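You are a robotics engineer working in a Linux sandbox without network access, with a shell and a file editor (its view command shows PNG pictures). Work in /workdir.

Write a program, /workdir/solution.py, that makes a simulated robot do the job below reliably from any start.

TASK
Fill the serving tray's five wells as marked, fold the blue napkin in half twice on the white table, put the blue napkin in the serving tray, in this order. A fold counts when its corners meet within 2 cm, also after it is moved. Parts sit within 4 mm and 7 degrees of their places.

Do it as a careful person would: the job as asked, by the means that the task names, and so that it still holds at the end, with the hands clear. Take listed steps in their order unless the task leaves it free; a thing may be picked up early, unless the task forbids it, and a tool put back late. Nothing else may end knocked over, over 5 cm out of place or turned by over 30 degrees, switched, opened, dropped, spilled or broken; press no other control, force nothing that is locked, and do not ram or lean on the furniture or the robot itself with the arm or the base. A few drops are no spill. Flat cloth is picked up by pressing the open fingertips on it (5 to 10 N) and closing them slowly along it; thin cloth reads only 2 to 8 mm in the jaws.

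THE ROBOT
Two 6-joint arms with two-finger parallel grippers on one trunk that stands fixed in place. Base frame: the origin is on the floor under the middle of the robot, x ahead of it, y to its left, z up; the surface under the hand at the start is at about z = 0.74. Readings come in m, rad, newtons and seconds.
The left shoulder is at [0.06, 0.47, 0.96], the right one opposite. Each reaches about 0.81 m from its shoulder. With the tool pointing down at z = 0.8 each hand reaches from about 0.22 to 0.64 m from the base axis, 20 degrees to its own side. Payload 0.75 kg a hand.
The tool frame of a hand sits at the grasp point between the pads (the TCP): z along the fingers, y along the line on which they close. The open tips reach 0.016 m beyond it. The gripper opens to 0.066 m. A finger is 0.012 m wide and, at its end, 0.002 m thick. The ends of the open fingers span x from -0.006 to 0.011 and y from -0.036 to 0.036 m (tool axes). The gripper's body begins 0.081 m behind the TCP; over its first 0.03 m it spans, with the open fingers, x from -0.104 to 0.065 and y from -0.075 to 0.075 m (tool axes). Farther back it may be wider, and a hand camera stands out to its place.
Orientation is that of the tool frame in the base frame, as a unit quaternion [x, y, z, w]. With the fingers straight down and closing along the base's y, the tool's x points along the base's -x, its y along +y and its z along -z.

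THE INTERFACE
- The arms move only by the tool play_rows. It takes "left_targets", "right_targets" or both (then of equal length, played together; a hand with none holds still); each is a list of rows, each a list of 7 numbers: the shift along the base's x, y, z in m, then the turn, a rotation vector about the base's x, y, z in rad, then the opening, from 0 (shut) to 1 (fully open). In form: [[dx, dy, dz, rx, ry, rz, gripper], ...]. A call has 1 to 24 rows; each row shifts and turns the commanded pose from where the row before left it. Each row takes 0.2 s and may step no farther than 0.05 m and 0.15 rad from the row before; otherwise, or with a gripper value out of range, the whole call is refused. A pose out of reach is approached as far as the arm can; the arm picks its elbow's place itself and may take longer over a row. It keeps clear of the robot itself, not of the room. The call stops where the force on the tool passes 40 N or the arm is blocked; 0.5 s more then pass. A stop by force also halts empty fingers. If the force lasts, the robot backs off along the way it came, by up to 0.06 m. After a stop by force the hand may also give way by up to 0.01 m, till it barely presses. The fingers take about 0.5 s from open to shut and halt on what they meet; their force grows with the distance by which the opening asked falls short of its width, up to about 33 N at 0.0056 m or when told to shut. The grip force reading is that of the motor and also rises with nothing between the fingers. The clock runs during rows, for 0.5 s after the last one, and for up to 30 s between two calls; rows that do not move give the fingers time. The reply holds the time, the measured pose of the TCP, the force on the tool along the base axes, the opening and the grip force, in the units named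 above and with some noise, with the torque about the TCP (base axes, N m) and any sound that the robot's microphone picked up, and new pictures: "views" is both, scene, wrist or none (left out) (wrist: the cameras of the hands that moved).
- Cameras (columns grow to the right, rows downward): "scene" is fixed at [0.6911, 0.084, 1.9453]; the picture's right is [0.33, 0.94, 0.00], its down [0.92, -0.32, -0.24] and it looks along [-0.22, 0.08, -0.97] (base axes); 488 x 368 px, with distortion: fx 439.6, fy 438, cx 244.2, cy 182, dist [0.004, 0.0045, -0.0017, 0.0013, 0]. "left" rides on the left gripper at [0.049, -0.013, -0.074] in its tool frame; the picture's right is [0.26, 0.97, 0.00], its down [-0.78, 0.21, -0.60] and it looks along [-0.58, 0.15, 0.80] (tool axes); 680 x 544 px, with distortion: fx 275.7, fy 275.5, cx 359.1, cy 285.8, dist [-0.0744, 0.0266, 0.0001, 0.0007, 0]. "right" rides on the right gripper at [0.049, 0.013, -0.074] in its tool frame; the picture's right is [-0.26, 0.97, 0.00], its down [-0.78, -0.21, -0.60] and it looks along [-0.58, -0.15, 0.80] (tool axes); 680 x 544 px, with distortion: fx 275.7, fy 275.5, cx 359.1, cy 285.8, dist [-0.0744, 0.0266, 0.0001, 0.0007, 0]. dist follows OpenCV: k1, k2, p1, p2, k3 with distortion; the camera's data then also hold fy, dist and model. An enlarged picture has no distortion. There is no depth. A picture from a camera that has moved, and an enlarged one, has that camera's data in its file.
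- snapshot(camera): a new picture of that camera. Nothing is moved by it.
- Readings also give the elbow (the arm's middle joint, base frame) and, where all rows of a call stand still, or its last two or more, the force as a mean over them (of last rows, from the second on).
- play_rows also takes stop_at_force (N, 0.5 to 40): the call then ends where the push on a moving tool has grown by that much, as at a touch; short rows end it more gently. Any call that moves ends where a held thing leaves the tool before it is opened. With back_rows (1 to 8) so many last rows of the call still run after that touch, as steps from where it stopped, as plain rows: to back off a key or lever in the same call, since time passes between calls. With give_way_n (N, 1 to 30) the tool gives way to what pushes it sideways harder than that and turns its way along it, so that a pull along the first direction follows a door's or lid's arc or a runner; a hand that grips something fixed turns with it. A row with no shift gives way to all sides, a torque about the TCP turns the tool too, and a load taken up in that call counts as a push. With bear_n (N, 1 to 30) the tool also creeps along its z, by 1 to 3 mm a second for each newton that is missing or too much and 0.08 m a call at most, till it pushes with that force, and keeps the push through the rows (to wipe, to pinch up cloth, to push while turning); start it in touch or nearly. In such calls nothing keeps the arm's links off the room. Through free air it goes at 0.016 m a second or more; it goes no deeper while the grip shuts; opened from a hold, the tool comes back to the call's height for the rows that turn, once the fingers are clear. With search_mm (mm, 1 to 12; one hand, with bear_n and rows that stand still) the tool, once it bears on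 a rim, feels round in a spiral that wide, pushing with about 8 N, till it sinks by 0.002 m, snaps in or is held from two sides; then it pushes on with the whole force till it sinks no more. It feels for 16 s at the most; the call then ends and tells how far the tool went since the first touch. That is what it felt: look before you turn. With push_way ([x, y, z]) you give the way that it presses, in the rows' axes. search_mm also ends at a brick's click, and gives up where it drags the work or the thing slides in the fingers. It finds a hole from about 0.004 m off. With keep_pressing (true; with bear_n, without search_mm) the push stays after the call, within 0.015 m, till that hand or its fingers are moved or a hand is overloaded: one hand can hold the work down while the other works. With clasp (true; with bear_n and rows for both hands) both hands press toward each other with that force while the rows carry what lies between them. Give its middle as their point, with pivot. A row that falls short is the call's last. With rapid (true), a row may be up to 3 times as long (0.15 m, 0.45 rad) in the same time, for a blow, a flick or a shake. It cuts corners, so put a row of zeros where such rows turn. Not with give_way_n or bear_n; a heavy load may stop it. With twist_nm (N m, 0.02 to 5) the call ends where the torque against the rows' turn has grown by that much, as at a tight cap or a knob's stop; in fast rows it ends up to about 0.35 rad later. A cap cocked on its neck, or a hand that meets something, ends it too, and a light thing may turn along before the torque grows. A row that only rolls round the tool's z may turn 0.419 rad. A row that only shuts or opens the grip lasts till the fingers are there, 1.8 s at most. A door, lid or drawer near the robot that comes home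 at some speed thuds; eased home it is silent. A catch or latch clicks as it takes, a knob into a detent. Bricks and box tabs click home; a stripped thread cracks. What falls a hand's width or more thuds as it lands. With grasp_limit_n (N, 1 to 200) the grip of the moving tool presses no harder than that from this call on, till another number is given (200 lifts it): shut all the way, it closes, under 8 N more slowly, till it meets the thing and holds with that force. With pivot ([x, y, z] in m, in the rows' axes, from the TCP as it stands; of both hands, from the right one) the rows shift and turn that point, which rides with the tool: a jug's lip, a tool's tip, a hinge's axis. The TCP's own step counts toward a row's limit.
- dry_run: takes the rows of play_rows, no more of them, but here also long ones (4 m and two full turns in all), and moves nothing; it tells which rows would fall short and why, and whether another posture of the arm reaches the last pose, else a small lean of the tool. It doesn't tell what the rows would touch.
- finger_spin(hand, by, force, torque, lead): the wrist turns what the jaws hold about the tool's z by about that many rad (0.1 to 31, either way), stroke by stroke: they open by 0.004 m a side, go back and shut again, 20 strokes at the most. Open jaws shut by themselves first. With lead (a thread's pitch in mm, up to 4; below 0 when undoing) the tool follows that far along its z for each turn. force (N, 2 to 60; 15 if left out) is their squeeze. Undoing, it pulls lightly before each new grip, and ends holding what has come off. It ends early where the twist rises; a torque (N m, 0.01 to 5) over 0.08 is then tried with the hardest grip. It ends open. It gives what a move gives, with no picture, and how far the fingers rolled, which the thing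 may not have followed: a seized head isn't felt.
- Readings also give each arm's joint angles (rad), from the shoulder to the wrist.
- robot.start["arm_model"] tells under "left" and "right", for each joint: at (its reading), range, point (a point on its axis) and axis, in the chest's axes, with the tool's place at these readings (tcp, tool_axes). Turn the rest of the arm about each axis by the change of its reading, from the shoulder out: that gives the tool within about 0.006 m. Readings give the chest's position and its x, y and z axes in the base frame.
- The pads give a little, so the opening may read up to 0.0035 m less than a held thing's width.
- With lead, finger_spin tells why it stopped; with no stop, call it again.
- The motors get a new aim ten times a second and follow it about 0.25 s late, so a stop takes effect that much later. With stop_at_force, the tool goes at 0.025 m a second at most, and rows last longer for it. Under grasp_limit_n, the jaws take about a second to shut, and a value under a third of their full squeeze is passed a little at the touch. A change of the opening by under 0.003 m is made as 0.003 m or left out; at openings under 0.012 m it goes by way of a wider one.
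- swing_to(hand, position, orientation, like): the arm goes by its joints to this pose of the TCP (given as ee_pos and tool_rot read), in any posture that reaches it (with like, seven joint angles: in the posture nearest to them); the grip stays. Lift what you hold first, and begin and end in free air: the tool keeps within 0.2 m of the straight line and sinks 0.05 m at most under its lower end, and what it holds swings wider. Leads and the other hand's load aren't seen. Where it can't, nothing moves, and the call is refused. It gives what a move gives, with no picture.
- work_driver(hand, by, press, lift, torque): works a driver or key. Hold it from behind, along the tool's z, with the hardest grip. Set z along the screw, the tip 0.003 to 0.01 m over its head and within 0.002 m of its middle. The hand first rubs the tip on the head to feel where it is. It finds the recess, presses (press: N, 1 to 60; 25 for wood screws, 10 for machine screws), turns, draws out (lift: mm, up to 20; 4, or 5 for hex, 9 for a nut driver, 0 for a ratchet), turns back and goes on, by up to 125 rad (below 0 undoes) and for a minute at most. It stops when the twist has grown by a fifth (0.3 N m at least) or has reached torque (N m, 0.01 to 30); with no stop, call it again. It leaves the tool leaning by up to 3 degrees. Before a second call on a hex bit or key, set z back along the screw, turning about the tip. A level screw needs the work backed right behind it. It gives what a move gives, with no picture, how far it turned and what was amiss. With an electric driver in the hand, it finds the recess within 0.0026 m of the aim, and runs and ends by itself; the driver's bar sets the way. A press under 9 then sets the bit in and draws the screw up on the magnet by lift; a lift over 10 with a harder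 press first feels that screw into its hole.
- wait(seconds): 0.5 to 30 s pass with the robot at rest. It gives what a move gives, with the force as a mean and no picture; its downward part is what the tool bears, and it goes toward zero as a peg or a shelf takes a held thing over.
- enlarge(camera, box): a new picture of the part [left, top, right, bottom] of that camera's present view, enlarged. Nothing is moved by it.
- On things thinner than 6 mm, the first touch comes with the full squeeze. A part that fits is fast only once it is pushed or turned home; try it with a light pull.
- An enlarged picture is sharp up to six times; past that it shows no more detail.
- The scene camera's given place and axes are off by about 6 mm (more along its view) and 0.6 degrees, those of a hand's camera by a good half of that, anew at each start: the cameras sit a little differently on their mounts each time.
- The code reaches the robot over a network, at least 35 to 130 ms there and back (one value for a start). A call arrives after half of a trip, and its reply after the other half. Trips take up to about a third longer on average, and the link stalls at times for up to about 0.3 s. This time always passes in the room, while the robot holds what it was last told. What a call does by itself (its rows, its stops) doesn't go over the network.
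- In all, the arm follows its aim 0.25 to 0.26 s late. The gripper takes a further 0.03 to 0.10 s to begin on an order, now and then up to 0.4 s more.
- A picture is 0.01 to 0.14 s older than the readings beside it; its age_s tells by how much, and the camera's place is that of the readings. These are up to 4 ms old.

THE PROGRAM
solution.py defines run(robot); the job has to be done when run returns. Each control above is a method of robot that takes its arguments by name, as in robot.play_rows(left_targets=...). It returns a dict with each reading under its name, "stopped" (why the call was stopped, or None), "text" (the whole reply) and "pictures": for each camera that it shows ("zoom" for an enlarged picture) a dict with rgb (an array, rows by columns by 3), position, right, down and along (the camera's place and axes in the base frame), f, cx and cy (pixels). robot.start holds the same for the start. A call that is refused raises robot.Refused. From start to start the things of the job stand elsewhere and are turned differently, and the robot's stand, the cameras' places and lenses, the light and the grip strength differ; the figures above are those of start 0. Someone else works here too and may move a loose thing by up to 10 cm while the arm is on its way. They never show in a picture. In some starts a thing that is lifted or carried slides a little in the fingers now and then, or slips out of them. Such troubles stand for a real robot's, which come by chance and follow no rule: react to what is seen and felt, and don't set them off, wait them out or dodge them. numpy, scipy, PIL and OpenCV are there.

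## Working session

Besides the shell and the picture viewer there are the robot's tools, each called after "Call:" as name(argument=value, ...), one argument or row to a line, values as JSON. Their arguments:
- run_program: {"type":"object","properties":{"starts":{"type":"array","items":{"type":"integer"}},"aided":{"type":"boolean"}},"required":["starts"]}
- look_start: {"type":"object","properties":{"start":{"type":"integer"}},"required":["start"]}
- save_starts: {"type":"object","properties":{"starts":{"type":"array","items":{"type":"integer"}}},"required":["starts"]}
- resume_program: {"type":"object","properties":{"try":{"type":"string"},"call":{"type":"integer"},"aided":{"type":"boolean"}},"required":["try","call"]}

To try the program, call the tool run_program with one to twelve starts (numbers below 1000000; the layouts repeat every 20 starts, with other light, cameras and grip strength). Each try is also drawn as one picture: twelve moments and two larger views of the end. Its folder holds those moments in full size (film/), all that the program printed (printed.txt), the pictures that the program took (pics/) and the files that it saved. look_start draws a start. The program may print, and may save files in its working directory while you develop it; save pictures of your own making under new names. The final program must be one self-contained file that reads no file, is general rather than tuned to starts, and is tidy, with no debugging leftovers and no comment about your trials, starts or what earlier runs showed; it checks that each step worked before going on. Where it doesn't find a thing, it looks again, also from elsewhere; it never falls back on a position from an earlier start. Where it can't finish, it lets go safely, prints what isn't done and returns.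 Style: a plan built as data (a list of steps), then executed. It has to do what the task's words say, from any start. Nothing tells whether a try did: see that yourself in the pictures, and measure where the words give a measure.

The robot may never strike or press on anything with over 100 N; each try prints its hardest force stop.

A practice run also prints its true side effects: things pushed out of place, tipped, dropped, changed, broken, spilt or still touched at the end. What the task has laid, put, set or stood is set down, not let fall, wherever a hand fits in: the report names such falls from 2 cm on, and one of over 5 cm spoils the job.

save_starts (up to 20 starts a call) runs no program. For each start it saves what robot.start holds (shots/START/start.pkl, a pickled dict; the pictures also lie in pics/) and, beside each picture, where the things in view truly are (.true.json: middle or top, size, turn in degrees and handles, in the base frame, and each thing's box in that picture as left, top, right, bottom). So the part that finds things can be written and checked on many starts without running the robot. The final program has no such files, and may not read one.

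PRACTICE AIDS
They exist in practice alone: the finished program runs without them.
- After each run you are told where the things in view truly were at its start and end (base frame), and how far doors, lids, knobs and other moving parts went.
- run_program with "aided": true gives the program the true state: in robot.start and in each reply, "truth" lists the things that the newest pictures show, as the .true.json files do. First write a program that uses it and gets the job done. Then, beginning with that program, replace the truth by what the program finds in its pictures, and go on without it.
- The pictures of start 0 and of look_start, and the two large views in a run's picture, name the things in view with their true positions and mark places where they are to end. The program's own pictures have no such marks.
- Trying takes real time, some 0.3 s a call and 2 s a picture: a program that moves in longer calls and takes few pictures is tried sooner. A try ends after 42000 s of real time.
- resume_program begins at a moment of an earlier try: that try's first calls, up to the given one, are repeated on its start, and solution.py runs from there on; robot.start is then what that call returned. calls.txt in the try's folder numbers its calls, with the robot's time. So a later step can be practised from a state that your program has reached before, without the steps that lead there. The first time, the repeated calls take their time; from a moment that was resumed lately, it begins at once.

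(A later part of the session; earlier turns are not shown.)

View /workdir/runs/073_start291/film.png

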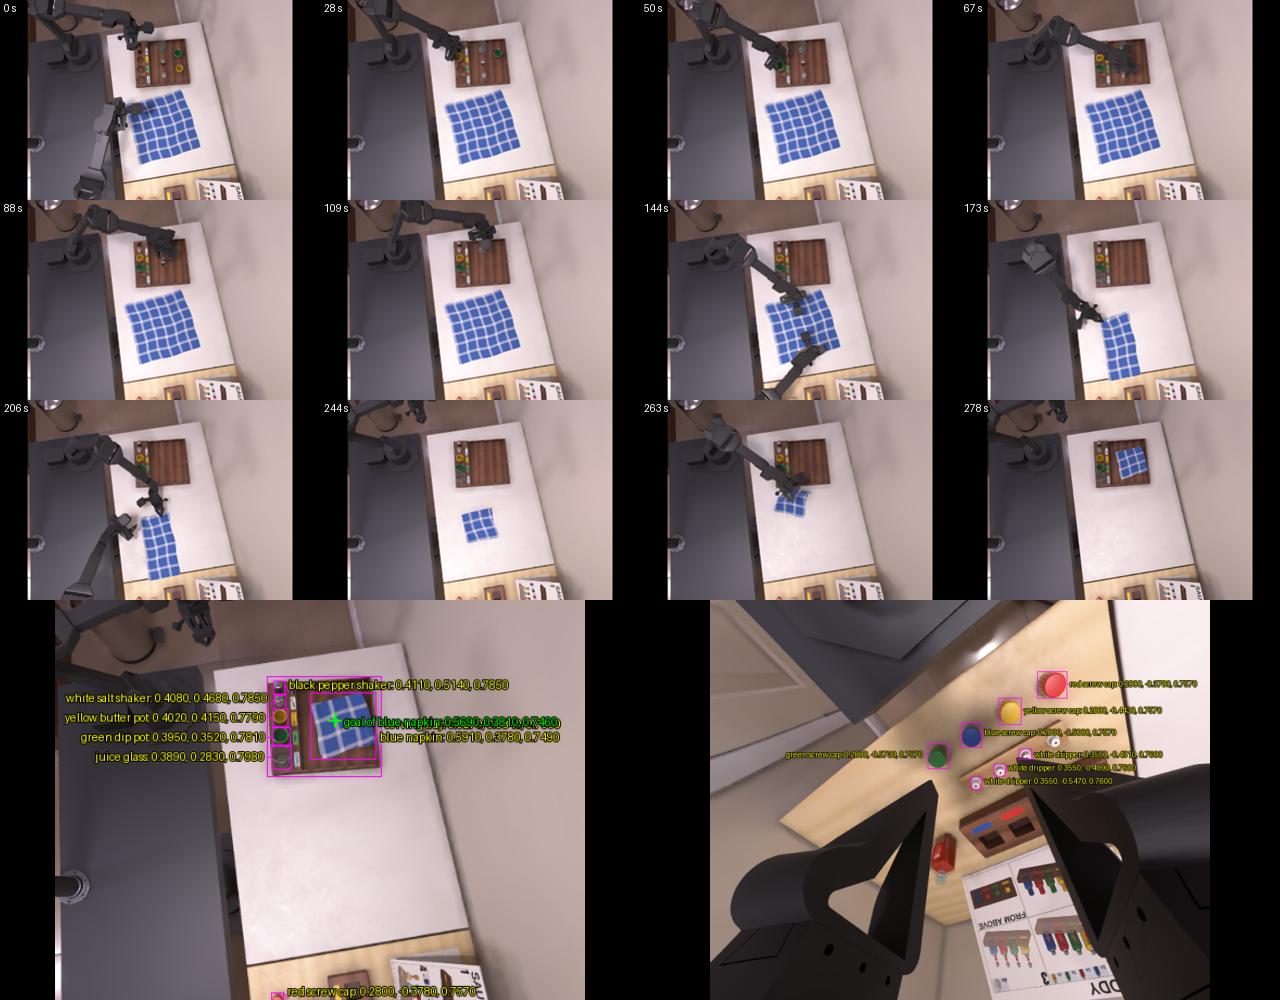

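```bash
cd /workdir; ls src dev | head -150; wc -l src/*; cat src/g_carry.py
```

```text
dev:
V.json
b.py
base.py
build.sh
calls.py
ck.py
clean.py
clean_before_tidy.py
clean_out.py
col.py
cq.py
cr.py
e.py
e1.py
e10.py
e11.py
e12.py
e13.py
e14.py
e15.py
e16.py
e17.py
e18.py
e18m.py
e19.py
e2.py
e20.py
e21.py
e22.py
e23.py
e24.py
e25.py
e26.py
e27.py
e28.py
e29.py
e3.py
e30.py
e31.py
e3a.py
e3b.py
e4.py
e5.py
e6.py
e7.py
e8.py
e9.py
ear.py
ear2.py
errm.py
fake.py
fing.pkl
fing.py
fing2.py
fric.py
jl.py
job.py
jobs
jq.py
lag.pkl
lag.py
lag2.py
layouts.txt
lib0.py
lib_now.py
m_left0.png
m_left1.png
m_right0.png
m_right1.png
m_scene0.png
m_scene1.png
mont.py
nip.py
nipv.py
o0.png
o5.png
o9.png
offl.py
old_b_arm.py
old_cloth_see.py
optb.py
paths.py
pic.py
pic2.py
play.pkl
rec.py
recpic.py
replay.py
sag.npy
scoop.py
sol_033.py
solution_048.py
solution_069.py
sq.py
src_032
src_033
src_036
src_037
src_038
src_043
src_047
src_048pre
src_052
src_054
src_057
src_059
src_068
src_069
stiff.npy
sum.py
synth.py
t.png
t1.py
t10.py
t100.py
t101.py
t102.py
t103.py
t104.py
t105.py
t106.py
t11.py
t12.py
t13.py
t14.py
t15.py
t16.py
t17.py
t18.py
t19.py
t2.py
t20.py
t21.py
t22.py
t23.py
t24.py
t25.py
t26.py
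t27.py
t28.py
t29.py
t3.py
t30.py
t31.py
t32.py
t33.py
t34.py
t35.py
t36.py
   252 src/a_geom.py
   431 src/b_arm.py
   170 src/c_cloth_see.py
   359 src/d_tray_see.py
   552 src/e_fill.py
   422 src/f_fold.py
   130 src/g_carry.py
   111 src/z_dev.py
  2427 total


# ---------------------------------------------------------------- laying the napkin in the tray

SPINE_DEPTHS, TOWED_LENGTH = (0.032, 0.033, 0.037, 0.042), 0.135


def towing(start, end):
    """Frames for a hand that tows a flat thing from lying behind the frame start to lying behind the frame end."""
    tails = [apply(start, -TOWED_LENGTH * Y), apply(end, -(TOWED_LENGTH + 0.06) * Y)]
    length = np.linalg.norm(tails[1] - tails[0])
    curve = CubicHermiteSpline([0, length], tails, [start[:3, 1], end[:3, 1]])
    frames = [flat(curve(way), heading(curve(way, 1)) - np.pi / 2) @ pose(TOWED_LENGTH * Y)
              for way in np.arange(0.006, length, 0.012)]
    return frames + straight(frames[-1], end, 0.012)


def towing_heights(tray, frames):
    """How high the napkin's leading edge has to be at each frame to pass over the rim and the parts."""
    ways = np.r_[0, np.cumsum(np.linalg.norm(np.diff([frame[:3, 3] for frame in frames], axis=0), axis=1))]
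    needs = np.full(len(frames), 0.062)
    for index, frame in enumerate(frames):
        for part in tray.tops:
            aside, ahead, height = apply(inverse(frame), tray.top(part)[:3, 3])
            if abs(aside) < 0.095 + part.radius and abs(ahead) < 0.025 + part.radius:
                needs[index] = max(needs[index], height + 0.04)
    heights = (needs - 0.7 * abs(ways - ways[:, None])).max(1)
    return np.minimum(heights, np.minimum(0.035 + 1.2 * ways, FLOOR_TOP + 0.012 + 0.9 * (ways[-1] - ways)))


def crosses_wells(tray):
    """Whether the row of wells lies to the right of the bay, so that the napkin has to pass over it."""
    return tray.frame[1, 1] < -np.sqrt(0.5)


def bay_frame(tray):
    """The frame of the napkin's place in the tray, with y along the side of the tray that runs to the left.

    A napkin that passes over the wells keeps away from the tall glass.
    """
    middle = apply(tray.frame, BAY_MIDDLE + 0.035 * X * crosses_wells(tray))
    return flat(middle, wrap(4 * heading(tray.frame[:3, 0])) / 4)


def lay_in_tray(body, tray):
    """Nips the folded napkin by its spine, lifts that over the rim and tows the rest after it into the tray."""
    arm = body.left
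    for depth in SPINE_DEPTHS:
        tray.survey(body)
        square = see_square(body, 0.0); spread("before carry")
        frame, _ = square.box(); note("stack", ints(frame[:2, 3]), ints(square.box()[1]), np.degrees(heading(frame[:3, 0])))
        ahead = frame[:3, 1]
        anchor = square.border(frame[:3, 3], ahead, 0.03) - depth * ahead
        hold = nip(anchor, ahead, depth + 0.018, astride(arm, anchor, heading(ahead) - np.pi / 2, 0).tool, 0.157, 0.005)
        if pinch(body, square.edges[(square.edges.points - anchor) @ ahead < -0.01], {arm: hold}, 4, 0.022):
            break
    else:
        raise Trouble("the folded napkin is not caught")
    start = flat(apply(arm.tool, TIP), heading(ahead) - np.pi / 2)
    frames = towing(start, bay_frame(tray) @ pose(Y * ((anchor - frame[:3, 3]) @ ahead + 0.012)))
    tools = [arm.leaning(tip_at(apply(each, UP * height), each @ pose(axes=pointing_down(0))), spare=0.008)
             for each, height in zip(frames, towing_heights(tray, frames))]
    note("room", round(1e3 * min(tray.clearance(apply(tool, hand_points(0))) for tool in tools[:-3])), ints(towing_heights(tray, frames)))
    tools = [raised(arm.tool, 0.02)] + tools
    for way in np.array_split(np.arange(len(tools)), 4):
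        body.travel({arm: [tools[index] for index in way]}, step=0.02, views="both"); spread("towing")
        check_hold([arm])
    let_go(body, arm, frames[-1][:3, 1], 0.04)


def straighten(body, tray, part):
    """If the napkin has left the shaker leaning in its well, closes the fingers loosely round it, which rights it."""
    if not crosses_wells(tray):
        return
    arm, top, way = body.left, tray.seat(part), -tray.frame[:3, 1]
    tools = [holding(part, top, pointing_down(heading(way) + side * np.pi / 2)) for side in (-1, 1)]
    tool = arm.leaning(min(tools, key=lambda tool: abs(arm.angles_for(tool)[5])), way, 0.012)
    aside = pose(0.01 * way) @ tool
    for _ in range(3):
        body.travel({arm: [cruising(arm, arm.tool), cruising(arm, tool), raised(aside, 0.045)]},
                    {arm: FULL_OPENING}, views="wrist")
        view = tray.look(body, arm) or body.hand_view(arm); say("UPRIGHT?", part.name, [round(refine_top(view, part, top, np.eye(6)[:2], 0.003, m)[1], 2) for m in (top_match, close_match)], TRUTH and [t["tilt"] for n, t in TRUTH.items() if n.endswith(part.name) and "tilt" in t])
        if refine_top(view, part, top, np.eye(6)[:2], 0.003, close_match)[1] > FAIR_MATCH:
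            return
        body.travel({arm: aside}, step=0.012)
        body.travel({arm: tool}, {arm: 2 * part.radius + 0.003}, step=0.003, views="wrist")
        body.grip({arm: wide_opening(part)}, rows=2)


def check_tray(body, tray):
    """Looks whether the parts are still in their wells and the napkin lies flat within the rim."""
    tray.survey(body)
    square = see_square(body, FLOOR_TOP); spread("END")
    local = apply(inverse(tray.frame), square.outline) - BAY_MIDDLE
    say("FINAL seated", len(tray.seated), "margins", ints(BAY_HALF + local.min(0)[:2]), ints(BAY_HALF - local.max(0)[:2]), "sides", ints(square.box()[1]))
    if len(tray.seated) < len(PARTS):
        raise Trouble("a part has left its well")
    if (abs(local[:, :2]) - BAY_HALF).max() > 0.015:
        raise Trouble("the napkin lies over the tray's rim")


# ---------------------------------------------------------------- the plan

Step = namedtuple("Step", "what action things")


def make_plan():
    weave = Weave()
    return [Step("find the tray and its parts", get_bearings, ()),
            *[Step(f"stand the {part.name} in its well", fill_well, (part,)) for part in PARTS],
            Step("fold the napkin in half", fold_once, (weave,)),
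            Step("take the folded napkin's open corner", take_open_corner, (weave,)),
            Step("fold the napkin in half again", fold_again, (weave,)),
            Step("lay the napkin in the tray", lay_in_tray, ()),
            *[Step(f"see that the {part.name} still stands upright", straighten, (part,)) for part in (SALT, PEPPER)],
            Step("check the filled tray", check_tray, ())]


def run(robot):
    """Works through the plan; whatever stops a step, the hands let go and what is left undone is printed."""
    body, tray, plan = Body(robot), Tray(), make_plan()
    for index, step in enumerate(plan):
        try:
            step.action(body, tray, *step.things)
        except Exception as trouble:
            print(f"Stopped: {trouble}.\nNot done: {'; '.join(each.what for each in plan[index:])}.")
            with suppress(Trouble, robot.Refused):
                stand_down(body)
            return
        print(f"Done: {step.what}.")
```

```bash
cd /workdir; cat dev/e31.py; cat dev/build.sh; cat dev/e30.py; cat dev/clean.py
```

```text
def carry_trial(body, tray, weave):
    arm = body.left; g = V.get
    tray.survey(body)
    square = see_square(body, 0.0); spread("before carry")
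    frame, sides = square.box(); c0 = (seen_corners() - seen_corners()[1:3].mean(0)) @ frame[:3, :3]
    depth = g("d", 32) / 1e3
    if g("corner"):
        ahead = unit(frame[:3, 1] - frame[:3, 0]); anchor = square.border(frame[:3, 3], ahead, 0.02) - depth * ahead
    else:
        ahead = frame[:3, 1]; anchor = square.border(frame[:3, 3] + g("x", 0) / 1e3 * frame[:3, 0], ahead, 0.03 if not g("x") else 0.015) - depth * ahead
    hold = nip(anchor, ahead, min(0.065, depth + g("o", 18) / 1e3), astride(arm, anchor, heading(ahead) - np.pi / 2, 0).tool, g("t", 157) / 1e3, g("lag", 5) / 1e3)
    if g("astride"): hold = astride(arm, anchor + depth * ahead - g("astride") / 1e3 * ahead, heading(ahead) - np.pi / 2, g("o", 50) / 1e3, 0)
    if not pinch(body, square.edges[(square.edges.points - anchor) @ ahead < -0.01], {arm: hold}, g("f", 4), 0.022): return say("RESULT MISSED")
    w = [arm.width]; pull = unit(anchor - frame[:3, 3]); askew = wrap(heading(pull) - heading(frame[:3, 1]))
    start = flat(apply(arm.tool, TIP), heading(pull) - np.pi / 2); end = bay_frame(tray)
    if g("corner") and (g("turn") or end[0, 3] > 0.5): askew -= np.pi / 2
    frames = towing(start, end @ pose(axes=turn(UP * askew)) @ pose(Y * (np.linalg.norm(anchor - frame[:3, 3]) + 0.012)))
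    heights = towing_heights(tray, frames); heights = heights + g("h", 0) / 1e3 * (heights > 0.06)
    leans = np.radians(g("lean", 0)) * np.minimum(1, np.minimum(np.arange(1, len(frames) + 1) / 4, np.arange(len(frames))[::-1] / 4 + g("keep", 0)))
    tools = [arm.leaning(tip_at(apply(each, UP * height), each @ pose(axes=turn(-X * lean) @ pointing_down(wrap(heading(ahead) - heading(pull))))), spare=0.008) for each, height, lean in zip(frames, heights, leans)]
    tools = [raised(arm.tool, 0.02)] + tools
    for way in np.array_split(np.arange(len(tools)), 4):
        body.travel({arm: [tools[index] for index in way]}, step=0.02, views="wrist"); spread("towing"); w.append(arm.width)
        check_hold([arm])
    let_go(body, arm, level(heading(frames[-1][:3, 1]) + heading(ahead) - heading(pull)), 0.04)
    square = see_square(body, FLOOR_TOP); c = seen_corners(); off = c[1:3].mean(0) - square.box()[0][:3, 3]
    axes = turn(UP * (heading(square.box()[0][:3, 0]) + np.pi / 2 * round(wrap(heading(off) + np.pi / 4 - heading(square.box()[0][:3, 0])) / (np.pi / 2))))
    c1 = (c - c[1:3].mean(0)) @ axes; local = apply(inverse(tray.frame), square.outline) - BAY_MIDDLE
    say("RESULT", V.get("kind"), "w", np.round(1e3 * np.array(w)[[0, -1]], 1), "was", ints(c0[[0, 3], :2].ravel()), "now", ints(c1[[0, 3], :2].ravel()), "moved", ints((c1 - c0)[[0, 3], :2].ravel()), "=", round(1e3 * np.linalg.norm(c[:, None] - c, axis=2).max()), "margin", round(1e3 * (BAY_HALF - abs(local[:, :2])).min()))
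def trial(robot): drive(robot, lambda s: {})
#!/bin/bash
cd /workdir; cat src/[a-y]_*.py src/z_dev.py "$@" > solution.py; python3 -m py_compile solution.py && python3 -c "
import runpy; m=runpy.run_path('solution.py'); assert 'run' in m and 'trial' in m; print('built')"
def trial(robot): drive(robot, lambda s: {"gx": 0.038, "dx": 0.001, "dy": (0.003, 0.006)[s % 2], "kind": ("dy3", "dy6")[s % 2]})
"""Builds the clean solution.py from src/ without the development aids."""
import re, glob, sys, json, runpy
DEV = r'(?:note|say|trace|nap|state|spread|map_truth|keep)\(|hands\(body\)'
V = json.load(open("dev/V.json"))
out = []
for path in sorted(glob.glob("src/[a-y]_*.py")):
    for line in open(path).read().split("\n")[:-1]:
        text = line.strip()
        if re.match(rf'(?:for [^:]*: |if [^:]*: )?(?:{DEV})', text) or text.endswith("#D"): continue
        out.append(re.sub(rf'; (?:{DEV}).*$', '', line))
text = "\n".join(out) + "\n"
text = re.sub(r'V\["(\w+)"\]', lambda m: repr(V[m.group(1)]), text)
text = text.replace("except Trouble as t:", "except Trouble:")
target = sys.argv[1] if len(sys.argv) > 1 else "solution.py"
open(target, "w").write(text)
m = runpy.run_path(target); assert "run" in m
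print("clean", len(out), "lines; longest", max(map(len, out)), "; left over:", re.findall(rf'\b(?:{DEV})', text))
```

```bash
cd /workdir; cat src/f_fold.py
```

```text
# ---------------------------------------------------------------- taking hold of cloth

# A pinch: the tool's pose and opening as the fingertips meet the table, and its pose at each width while they shut.
Pinch = namedtuple("Pinch", "tool opening at")


def astride(arm, point, yaw, opening, spare=0.012):
    """A pinch in which both fingers gather the cloth toward the point between them."""
    tool = tip_at(point, pointing_down(yaw))
    tool = arm.leaning(tool, tool[:3, 1], spare)
    return Pinch(tool, opening, lambda width: tool)


def nip(anchor, outward, opening, axes, tilt, lag):
    """A pinch in which one finger stays on the cloth at the anchor and the other one sweeps the border up against it.

    The hand tilts, so that the sweeping finger keeps to the bare table.
    """
    tilted = turn(np.cross(UP, outward) * tilt)

    def at(width):
        swept = width - lag * min(1, (opening - width) / 0.018)
        sweeper = on_table(anchor) + outward * swept + UP * 0.006 * abs(axes[2, 0])
        return tip_at(sweeper - tilted @ outward * width / 2, tilted @ axes[:3, :3])

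    return Pinch(at(opening), opening, at)


def backed_off(arm, tool):
    return arm.leaning(raised(tool @ pose(-0.05 * UP), 0.045), tool[:3, 1], 0.006)


def lift_off(body, arms):
    body.move({arm: [raised(arm.tool, 0.025), backed_off(arm, arm.tool)] for arm in arms}, step=0.025)


def press(body, edges, pinches, force, hover, tries=1, **options):
    """Presses the open fingertips on the cloth; False if the hand cameras do not find its edges where they were.

    With more than one try, a hand that lands off its place or with one finger higher is set down anew.
    """
    body.travel({arm: [cruising(arm, arm.tool), backed_off(arm, each.tool)] for arm, each in pinches.items()},
                {arm: each.opening for arm, each in pinches.items()}, views="wrist")
    goals = {}
    for arm, each in pinches.items():
        if arm.take_bearings(body.hand_view(arm), lambda eye: edges, 0.002 * (hover > 0.02)) is None:
            return False
        out = level(arm.bearing(each.tool[:3, 3]))
        give = np.r_[-(0.0004 + 0.00045 * force) * out, 0.009 * np.cross(UP, out)]
        goals[arm] = raised(nudged(each.tool, give, apply(each.tool, TIP)), hover)
    for left_over in range(tries)[::-1]:
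        body.travel(goals)
        body.play({arm: [arm.reading_for(goal)] * (6 + int(hover / 0.003)) for arm, goal in goals.items()},
                  bear_n=force, push_way=DOWN, views="wrist", **options)
        for arm, goal in list(goals.items()):
            tool = pinches[arm].tool
            error = np.r_[(apply(arm.tool, TIP) - apply(tool, TIP)) * [1, 1, 0], gap(tool, arm.tool)[3:]]
            note("pressed", arm.name, 1e3 * (apply(arm.tool, TIP) - apply(tool, TIP)), np.degrees(error[3:]))
            goals[arm] = nudged(goal, -0.8 * error, apply(goal, TIP))
            if abs(error[:3] @ tool[:3, 1]) < 0.002 and abs(error[3:] @ np.cross(UP, tool[:3, 1])) < 0.0095:
                del goals[arm]
        if not goals or not left_over:
            return True
        lift_off(body, goals)


def drag(body, edges, holds, shift, force):
    """Presses the open fingertips on the cloth and draws it along by the shift, or till it is taut."""
    if press(body, edges, holds, force, 0.012):
        ways = {arm: straight(arm.aim, pose(shift) @ arm.aim, 0.006) for arm in holds}
        body.play(ways, bear_n=force, push_way=DOWN)
        for arm, each in holds.items(): note("dragged", arm.name, 1e3 * (apply(arm.tool, TIP) - apply(each.tool, TIP)))
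        lift_off(body, holds)


def pinch(body, edges, pinches, force, hover, tries=1, is_sound=lambda: True):
    """Shuts the pressed fingertips along the cloth; False, with the cloth let go, if a hold is empty or not sound."""
    def sweep(shares):
        widths = {arm: np.r_[np.linspace(each.opening, 0.013, 11), np.zeros(4)][shares]
                  for arm, each in pinches.items()}
        ways = {arm: [nudged(arm.aim, gap(each.at(arm.opening), each.at(width))) for width in widths[arm]]
                for arm, each in pinches.items()}
        body.play(ways, widths, bear_n=force, push_way=DOWN, views="wrist")

    if not press(body, edges, pinches, force, hover, tries):
        return False
    sweep(np.arange(1, 15))
    for arm, each in pinches.items(): note("closed", arm.name, 1e3 * (apply(arm.tool, TIP) - apply(each.at(0), TIP)), np.degrees(gap(each.at(0), arm.tool)[3:]), "WIDTH", round(1e3 * arm.width, 1))
    nap("closed")
    missed = [arm for arm in pinches if arm.width < THINNEST_HOLD]
    if missed:
        lift_off(body, missed)
    elif is_sound():
        return True
    pinches = {arm: each for arm, each in pinches.items() if arm not in missed}
    if pinches:
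        sweep(np.arange(10, -1, -1)); nap("undone")
        lift_off(body, pinches)
    return False


def check_hold(arms):
    if min(arm.width for arm in arms) < THINNEST_HOLD:
        raise Trouble("the napkin has slipped out of the fingers")


def let_go(body, arm, outward, opening, way_off=((0, 0.03), (0, 0.08))):
    """Opens the hand so that the finger on the cloth's side stays and the held tail can fall outward.

    Then the hand leaves by these steps outward and up.
    """
    apart = arm.tool[:3, 1] * np.sign(arm.tool[:3, 1] @ outward)
    widths = np.linspace(0.014, opening, 4)
    tools = [pose(arm.tool[:3, 3] + apart * width / 2, arm.tool) for width in widths]
    body.play({arm: [arm.reading_for(tool) for tool in tools]}, {arm: widths}, views="wrist")
    nap("opened")
    away = [arm.leaning(pose(out * outward + height * UP) @ tools[-1], spare=0.004) for out, height in way_off]
    body.move({arm: away}, step=0.015, views="wrist")


# ---------------------------------------------------------------- the first fold

CREASE_X, HANGING = 0.364, 0.1575
SCOOP_WAYS = np.radians([-42, -50, -86])
SCOOP_LEAN, SCOOP_OPENING, SCOOP_HEIGHT, HOLD_LEAN = np.radians(57), 0.055, 0.005, np.radians(47)


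def scooping(tip, way, lean, opening):
    """The tool with one finger under the other and the lower one's tip at this point, leant along the heading way."""
    tilt = turn(np.cross(level(way), UP) * lean)
    return tip_at(tip + tilt @ level(way) * opening / 2, tilt @ pointing_down(way - np.pi / 2))


def lower_tip(arm):
    return apply(arm.tool, TIP - Y * arm.width / 2)


def draw_clear(body, tray, cloth):
    """Draws the open napkin to the right if it lies too near the tray for the left hand; True if it lay clear."""
    arm, (frame, _) = body.right, cloth.box()
    side = cloth.border(frame[:3, 3], frame[:3, 1])
    hand = apply(astride(body.left, side - 0.024 * frame[:3, 1], heading(-frame[:3, 1]), 0.05).tool, hand_points(0.05))
    for way in np.arange(0, 0.12, 0.01):
        if min(tray.clearance(points - way * Y) for points in (hand, cloth.outline)) > 0.018 + 0.015 * (way > 0):
            break
    note("draw clear", way)
    hold = astride(arm, cloth.border(frame[:3, 3], -frame[:3, 1]) + 0.035 * frame[:3, 1], heading(frame[:3, 1]), 0.062)
    if way:
        drag(body, cloth.edges, {arm: hold}, -(way + 0.008) * Y, 4)
    return not way


def gathered_evenly(body, before, frame):
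    """False if the pinches have drawn in too much: what has slid under the fingers would shorten a layer."""
    with suppress(Trouble):
        after, ways = see_napkin(body, 0.0015), np.outer([-1, 1], frame[:3, 0])
        for middle in apply(frame, np.outer([0.155, -0.155], Y)):
            were, ends = np.array([[cloth.border(middle, way, 0.01) for way in ways] for cloth in (before, after)])
            drawn = np.linalg.norm(ends - were, axis=1)[after.lightness_at(ends + 0.008 * ways) > 0.6]; say("GATHERED", ints(drawn))
            if drawn.max(initial=0) > 0.0295 or drawn.sum() > 0.046:
                return False
    return True


def smooth(body, cloth):
    """Draws one half of the open napkin away from the other, so that a ridge between them flattens out."""
    frame, _ = cloth.box()
    way = frame[:3, 0] * np.sign(0.46 - frame[0, 3])
    points = {arm: apply(frame, -0.145 * arm.hand * Y) + 0.08 * way for arm in body.arms.values()}
    holds = {arm: astride(arm, point, arm.bearing(point), 0.05, 0.06) for arm, point in points.items()}
    drag(body, cloth.edges, holds, 0.055 * way, 4); nap("smoothed")


def take_sides(body, tray, weave):
    """Pinches the open napkin at the middles of its left and right side; returns the two pinches."""
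    rumpled = False
    for attempt in range(12):
        park(body, body.arms.values(), attempt % 2)
        try:
            cloth = see_napkin(body, 0.0015)
            if rumpled:
                rumpled = False
                smooth(body, cloth)
                continue
            if attempt < 3 and not draw_clear(body, tray, cloth):
                continue
            weave.learn(cloth); map_truth(weave)
        except Trouble as t:
            note("take_sides", t)
            continue
        points = {body.left: weave.at(0.003, HALF_SIDE - 0.023), body.right: weave.at(0, 0.018 - HALF_SIDE)}
        line = points[body.left] - points[body.right]
        pinches = {arm: astride(arm, point, heading(line * arm.hand), 0.047) for arm, point in points.items()}
        if pinch(body, cloth.edges, pinches, 4, 0.01, 4,
                 lambda: attempt > 5 or gathered_evenly(body, cloth, weave.frame)):
            return pinches
        rumpled = True
    raise Trouble("the open napkin is not found or not caught")


def crease_end(arm, tray):
    """How far to the left the folded napkin can be held, with room for the hand to lie low along its end."""
    def hand(ahead, way, lean=SCOOP_LEAN, opening=SCOOP_OPENING):
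        tool = scooping(np.array([CREASE_X + ahead, 0.17 * ahead, TABLE_Z + 0.004]), way, lean, opening)
        return apply(tool, np.r_[hand_points(opening), arm.wrist + grid(*[[-0.04, 0, 0.04]] * 3)])

    points = np.concatenate([hand(0, SCOOP_WAYS[0]), hand(0.04, SCOOP_WAYS[1]), hand(0.085, SCOOP_WAYS[1]),
                             *[hand(0.13, way) for way in np.linspace(*SCOOP_WAYS[1:], 4)],
                             hand(0.13, SCOOP_WAYS[2], HOLD_LEAN, 0)])
    return next((y for y in np.arange(0.045, -0.04, -0.005) if tray.clearance(points + y * Y) > 0.016), -0.04)


def fold_once(body, tray, weave):
    """Hangs the napkin by the middles of its sides and lays it down doubled, with the crease toward the robot.

    The left hand turns its wrist over on the way, and stays with its lower finger under the crease's end.
    """
    left, right = body.left, body.right
    spots = {arm: each.tool for arm, each in take_sides(body, tray, weave).items()}
    origin = flat(apply(spots[left], TIP), heading(apply(spots[left], TIP) - apply(spots[right], TIP)) - np.pi / 2)
    left_y = crease_end(left, tray); note("left_y", left_y)

    def hands(frame):
        return {arm: arm.leaning(frame @ inverse(origin) @ spot, spare=0.012) for arm, spot in spots.items()}

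    def above(ahead, height, roll=0.0):
        return pose([CREASE_X + ahead, left_y, TABLE_Z + height] + left.shift * [1, 1, 0], turn(-Y * roll))

    body.travel({arm: raised(arm.tool, 0.04) for arm in spots}, step=0.02)
    run = 1.18 * HANGING + 0.03
    top, start = pose(origin[:3, 3] - 0.02 * X + UP * (HANGING + 0.024), origin), above(run, HANGING + 0.024, 0.13)
    frames = [between(origin, top, 0.5)] + [between(top, start, share) for share in np.linspace(0, 1, 5)]
    poses = [hands(frame) for frame in frames]
    body.move({arm: [each[arm] for each in poses] for arm in spots}, step=0.025, rest=2, views="wrist")
    nap("hanging")
    check_hold(spots)
    frames = [start]
    for frame in (above(run / 2 + 0.015, HANGING / 2 + 0.02, 0.2), above(0.03, 0.018, 0.26), above(0, 0.009, 0.26)):
        frames += straight(frames[-1], frame, 0.018)
    poses = [hands(frame) for frame in frames]
    tips = np.array([apply(each[left], TIP) for each in poses])
    last = left.reading_for(scooping(tips[-1], SCOOP_WAYS[0], np.radians(44), 0), -1)
    tips += np.linspace(apply(left.aim, TIP) - tips[0], apply(last, TIP) - tips[-1], len(tips))
    wrist = left.angles_for(last, -1)[3:]
    way = left.wrist_way(left.angles_for(left.aim), [wrist[0], 0.2, wrist[2]], [tips[0]] * 10)
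    body.play({left: way + way[-1:]})
    over = left.wrist_way(left.angles_for(way[-1], 1), [wrist[0], -0.2, wrist[2]], [tips[0]] * 2)[-1]
    body.swing(left, over, -1)
    way = left.wrist_way(left.angles_for(over, -1), wrist, tips[1:])
    body.play({left: way + way[-1:], right: [right.reading_for(each[right]) for each in poses[1:]]}, views="wrist")
    nap("laid")
    check_hold(spots)
    if left.angles[4] > 0:
        raise Trouble("the left wrist did not stay turned over")
    body.move({right: raised(right.tool, 0.003)}, {right: 0.02}, rest=1)
    away = [hands(above(*place))[right] for place in ((-0.022, 0.02, 0.13), (-0.03, 0.05), (-0.02, 0.1))]
    body.move({right: away}, step=0.025)
    strip = see_strip(body, weave)
    spread("fold1", weave.frame)
    borders = [strip.border(weave.at(0.06, y), way * weave.frame[:3, 0]) for y in (-0.14, 0.1) for way in (-1, 1)]
    sides = apply(inverse(weave.frame), borders)
    note("sides", ints(sides[:, 0]))
    if np.ptp(sides[:, 0]) > HALF_SIDE + 0.035:
        raise Trouble("the corners of the first fold do not meet")


def see_strip(body, weave):
    """Looks at the napkin folded once, with the right hand out of the way, and finds the frame of its upper layer."""
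    for place in (0, 1):
        park(body, [body.right], place)
        try:
            strip = see_napkin(body, 0.0035)
            frame, sides = strip.box()
            guess = frame @ pose([sides[0] / 2 - HALF_SIDE - 0.004, 0, 0])
            weave.follow(strip, guess, lambda threads: threads[:, 0] > 0.05)
            return strip
        except Trouble:
            if place:
                raise


def flat_edges(strip, weave, left_end):
    """The edges of the upper layer's squares where it lies flat, up to this far to the left."""
    local = apply(inverse(weave.frame), strip.edges.points)
    return strip.edges[(local[:, 0] > 0.04) & (local[:, 1] < left_end)]


# ---------------------------------------------------------------- the second fold

OPEN_TAIL = 0.036
NIP_DEPTHS, NIP_WAY, NIP_LEAN = (0.027, 0.032, 0.029, 0.036, 0.032, 0.04), np.radians(32), np.radians(44)

# Stretches of the way down as the end is laid over. A place tells how far short of its goal and how high the left hand
# is, then how far ahead of it and above it the right hand is. That one leaves slack, or the lower layer would turn.
LAY_OVER = (((0.145, 0.156, -0.011, -0.008), (0.052, 0.07, 0.0, 0.003)),
            ((0.027, 0.046, -0.002, 0.008),),
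            ((0.002, 0.022, -0.004, 0.012), (-0.002, 0.014, -0.005, 0.014)))
WAY_OFF_CORNER = ((0.008, 0.008), (0.017, 0.018), (0.028, 0.03), (0.04, 0.05), (0.045, 0.08))


def take_open_corner(body, tray, weave):
    """Slides the left hand's lower finger along under the strip's end and shuts on both layers near the open corner.

    The right hand holds the strip down meanwhile.
    """
    arm, opening = body.left, SCOOP_OPENING
    for _ in range(3):
        strip = see_strip(body, weave)
        pin = astride(body.right, weave.at(0.1, -0.03), heading(weave.frame[:3, 1]), 0.06)
        if press(body, flat_edges(strip, weave, 0.13), {body.right: pin}, 3, 0.012, keep_pressing=True):
            break
    frame = weave.frame
    first, (plough, last) = SCOOP_WAYS[0], SCOOP_WAYS[1:] + heading(frame[:3, 0])
    start = lower_tip(arm)
    low = on_table(start) + UP * SCOOP_HEIGHT + 0.006 * level(first)
    goal = weave.at(HALF_SIDE - V["gx"], HALF_SIDE - 0.023) + UP * SCOOP_HEIGHT
    state("pinned", arm, low, frame)
    shares = np.linspace(0.2, 1, 5)
    tools = [scooping(start + (low - start) * share, first, np.radians(44 + 13 * share ** 2), opening * share)
             for share in shares]
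    widths = [0.0, *np.maximum(opening * shares, 0.013)]
    body.play({arm: [arm.reading_for(tool) for tool in tools + tools[-1:]]}, {arm: widths}, views="wrist")
    state("open", arm, low, frame)
    arm.correct()
    turned = low + 0.3 * (goal - low) + 0.35 * frame[:3, 1] * ((goal - low) @ frame[:3, 1])
    tools = [scooping(low + share * (turned - low), first + share * (plough - first), SCOOP_LEAN, opening)
             for share in shares]
    tools += [scooping(tip, plough, SCOOP_LEAN, opening) for tip in ((turned + goal) / 2, goal)]
    body.glide(arm, tools, 0.008, views="wrist")
    state("slid", arm, goal, frame)
    tools = [scooping(goal, way, SCOOP_LEAN, opening) for way in np.linspace(plough, last, 8)[1:]]
    body.glide(arm, tools, 0.01, views="wrist")
    state("round", arm, goal, frame)
    widths, shares = [*np.linspace(opening, 0.013, 5)[1:], 0.0, 0.0, 0.0], np.array([0.3, 0.55, 0.8, 1, 1, 1, 1])
    rises, leans = shares * (0.011 - SCOOP_HEIGHT), SCOOP_LEAN + shares * (HOLD_LEAN - SCOOP_LEAN)
    tools = [scooping(goal + UP * rise, last, lean, width) for rise, lean, width in zip(rises, leans, widths)]
    body.play({arm: [arm.reading_for(tool) for tool in tools]}, {arm: widths}, views="wrist")
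    state("shut", arm, goal, frame)
    lift_off(body, [body.right])
    check_hold([arm])


def take_closed_corner(body, weave):
    """Nips the crease's left end with the right hand; returns where the nipped place lay, and how far from the end."""
    arm = body.right
    for depth in NIP_DEPTHS:
        strip = see_strip(body, weave)
        across, along = weave.frame[:3, 0], weave.frame[:3, 1]
        anchor = strip.border(weave.at(0, HALF_SIDE - 0.045), -across) + 0.025 * across + (0.045 - depth) * along
        state("seen", body.left, weave.at(HALF_SIDE, HALF_SIDE), weave.frame)
        outward = level(heading(along) + NIP_WAY)
        hold = nip(anchor, outward, depth + 0.023, pointing_down(heading(outward) - np.pi / 2, NIP_LEAN), 0.035, 0.0035)
        if pinch(body, flat_edges(strip, weave, 0.12), {arm: hold}, 3, 0.016):
            hands(body)
            body.move({arm: tip_at(anchor + 0.004 * across + 0.04 * UP, hold.tool)}, step=0.015, rest=1, views="wrist")
            note("test lift", round(1e3 * arm.width, 1))
            if arm.width > THINNEST_HOLD + 0.0003:
                return anchor, depth
            body.move({arm: tip_at(anchor + 0.01 * UP, hold.tool)}, step=0.015)
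            let_go(body, arm, outward, 0.04)
    raise Trouble("the napkin's closed corner is not caught")


def fold_again(body, tray, weave):
    """Lifts the strip's left end by both corners, draws the strip along, and lays that end over on the other one."""
    left, right = body.left, body.right
    see_strip(body, weave)
    held = (weave.at(HALF_SIDE, HALF_SIDE) - apply(left.tool, TIP)) @ weave.frame[:3, :3]; note("held", ints(held))
    anchor, depth = take_closed_corner(body, weave)
    tips = {right: anchor, left: on_table(apply(left.tool, TIP))}
    across = weave.frame[:3, 0]
    origin = flat(tips[left], heading(across))
    holds = {arm: inverse(origin) @ tip_at(tip + (arm is right) * 0.002 * across, arm.tool)
             for arm, tip in tips.items()}

    def carry(frames, step, leads=((0, 0),) * 3, **options):
        """Takes both holds through the frames, the right one ahead and higher by the leads."""
        goals = {arm: [arm.leaning(frame @ pose(np.r_[0, -lead, rise] * (arm is right)) @ hold, spare=0.004)
                       for frame, (lead, rise) in zip(frames, leads)] for arm, hold in holds.items()}
        body.travel(goals, step=step, **options)
        hands(body)
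        check_hold(holds)

    def laid(back, height):
        corner = flat(weave.at(HALF_SIDE, -HALF_SIDE), heading(weave.frame[:3, 0]))
        return corner @ pose([-held[0] - V["dx"], OPEN_TAIL + back - V["dy"], height])

    carry([origin @ pose([0, 0, 0.05])], 0.02, views="wrist")
    top = pose([origin[0, 3], 0.14 + left.shift[1], TABLE_Z + 0.19])
    carry([origin @ pose([0, 0.01, 0.11]), top], 0.025, [(0, -0.008)] * 2, views="wrist")
    drawn = see_napkin(body, 0.0035)
    end = drawn.outline[drawn.outline[:, 1] < drawn.outline[:, 1].min() + 0.06]
    guess = flat([end[:, 0].max() - HALF_SIDE - 0.003, end[:, 1].min() + HALF_SIDE + 0.005], 0.0)
    weave.follow(drawn, guess, lambda threads: (threads[:, 0] > 0.05) & (threads[:, 1] < -0.06))
    state("drawn", left, weave.at(HALF_SIDE, -HALF_SIDE), weave.frame); note("yaw", np.degrees(heading(weave.frame[:3, 0])), np.degrees(heading(across)))
    holds[right][:2, 3] += [-0.005, depth - OPEN_TAIL - apply(inverse(origin), anchor)[1]]
    for places, step in zip(LAY_OVER, (0.02, 0.012, 0.012)):
        carry([laid(*place[:2]) for place in places], step, [place[2:] for place in places], views="both")
    state("laid", left, weave.at(HALF_SIDE, -HALF_SIDE), weave.frame)
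    let_go(body, right, -weave.frame[:3, 1], 0.044)
    park(body, [right])
    let_go(body, left, -weave.frame[:3, 1], 0.046, WAY_OFF_CORNER)
    spread("left off", weave.frame)
    body.move({left: left.leaning(top @ holds[left], spare=0.004)})
    body.swing(left, left.reading_for(pose([0.36, 0.25, 1.0], pointing_down(-1.6)), 1), 1)
    see_square(body, 0.0)


def see_square(body, floor):
    """Looks at the napkin with the hands out of the way, and makes sure that it lies folded to a quarter."""
    for place in (0, 1):
        park(body, body.arms.values(), place)
        try:
            square = see_napkin(body, floor + 0.007); note("square", ints(square.box()[1]))
            if abs(square.box()[1] - HALF_SIDE).max() > 0.038:
                raise Trouble("the napkin does not lie folded with its corners together")
            return square
        except Trouble:
            if place:
                raise
```

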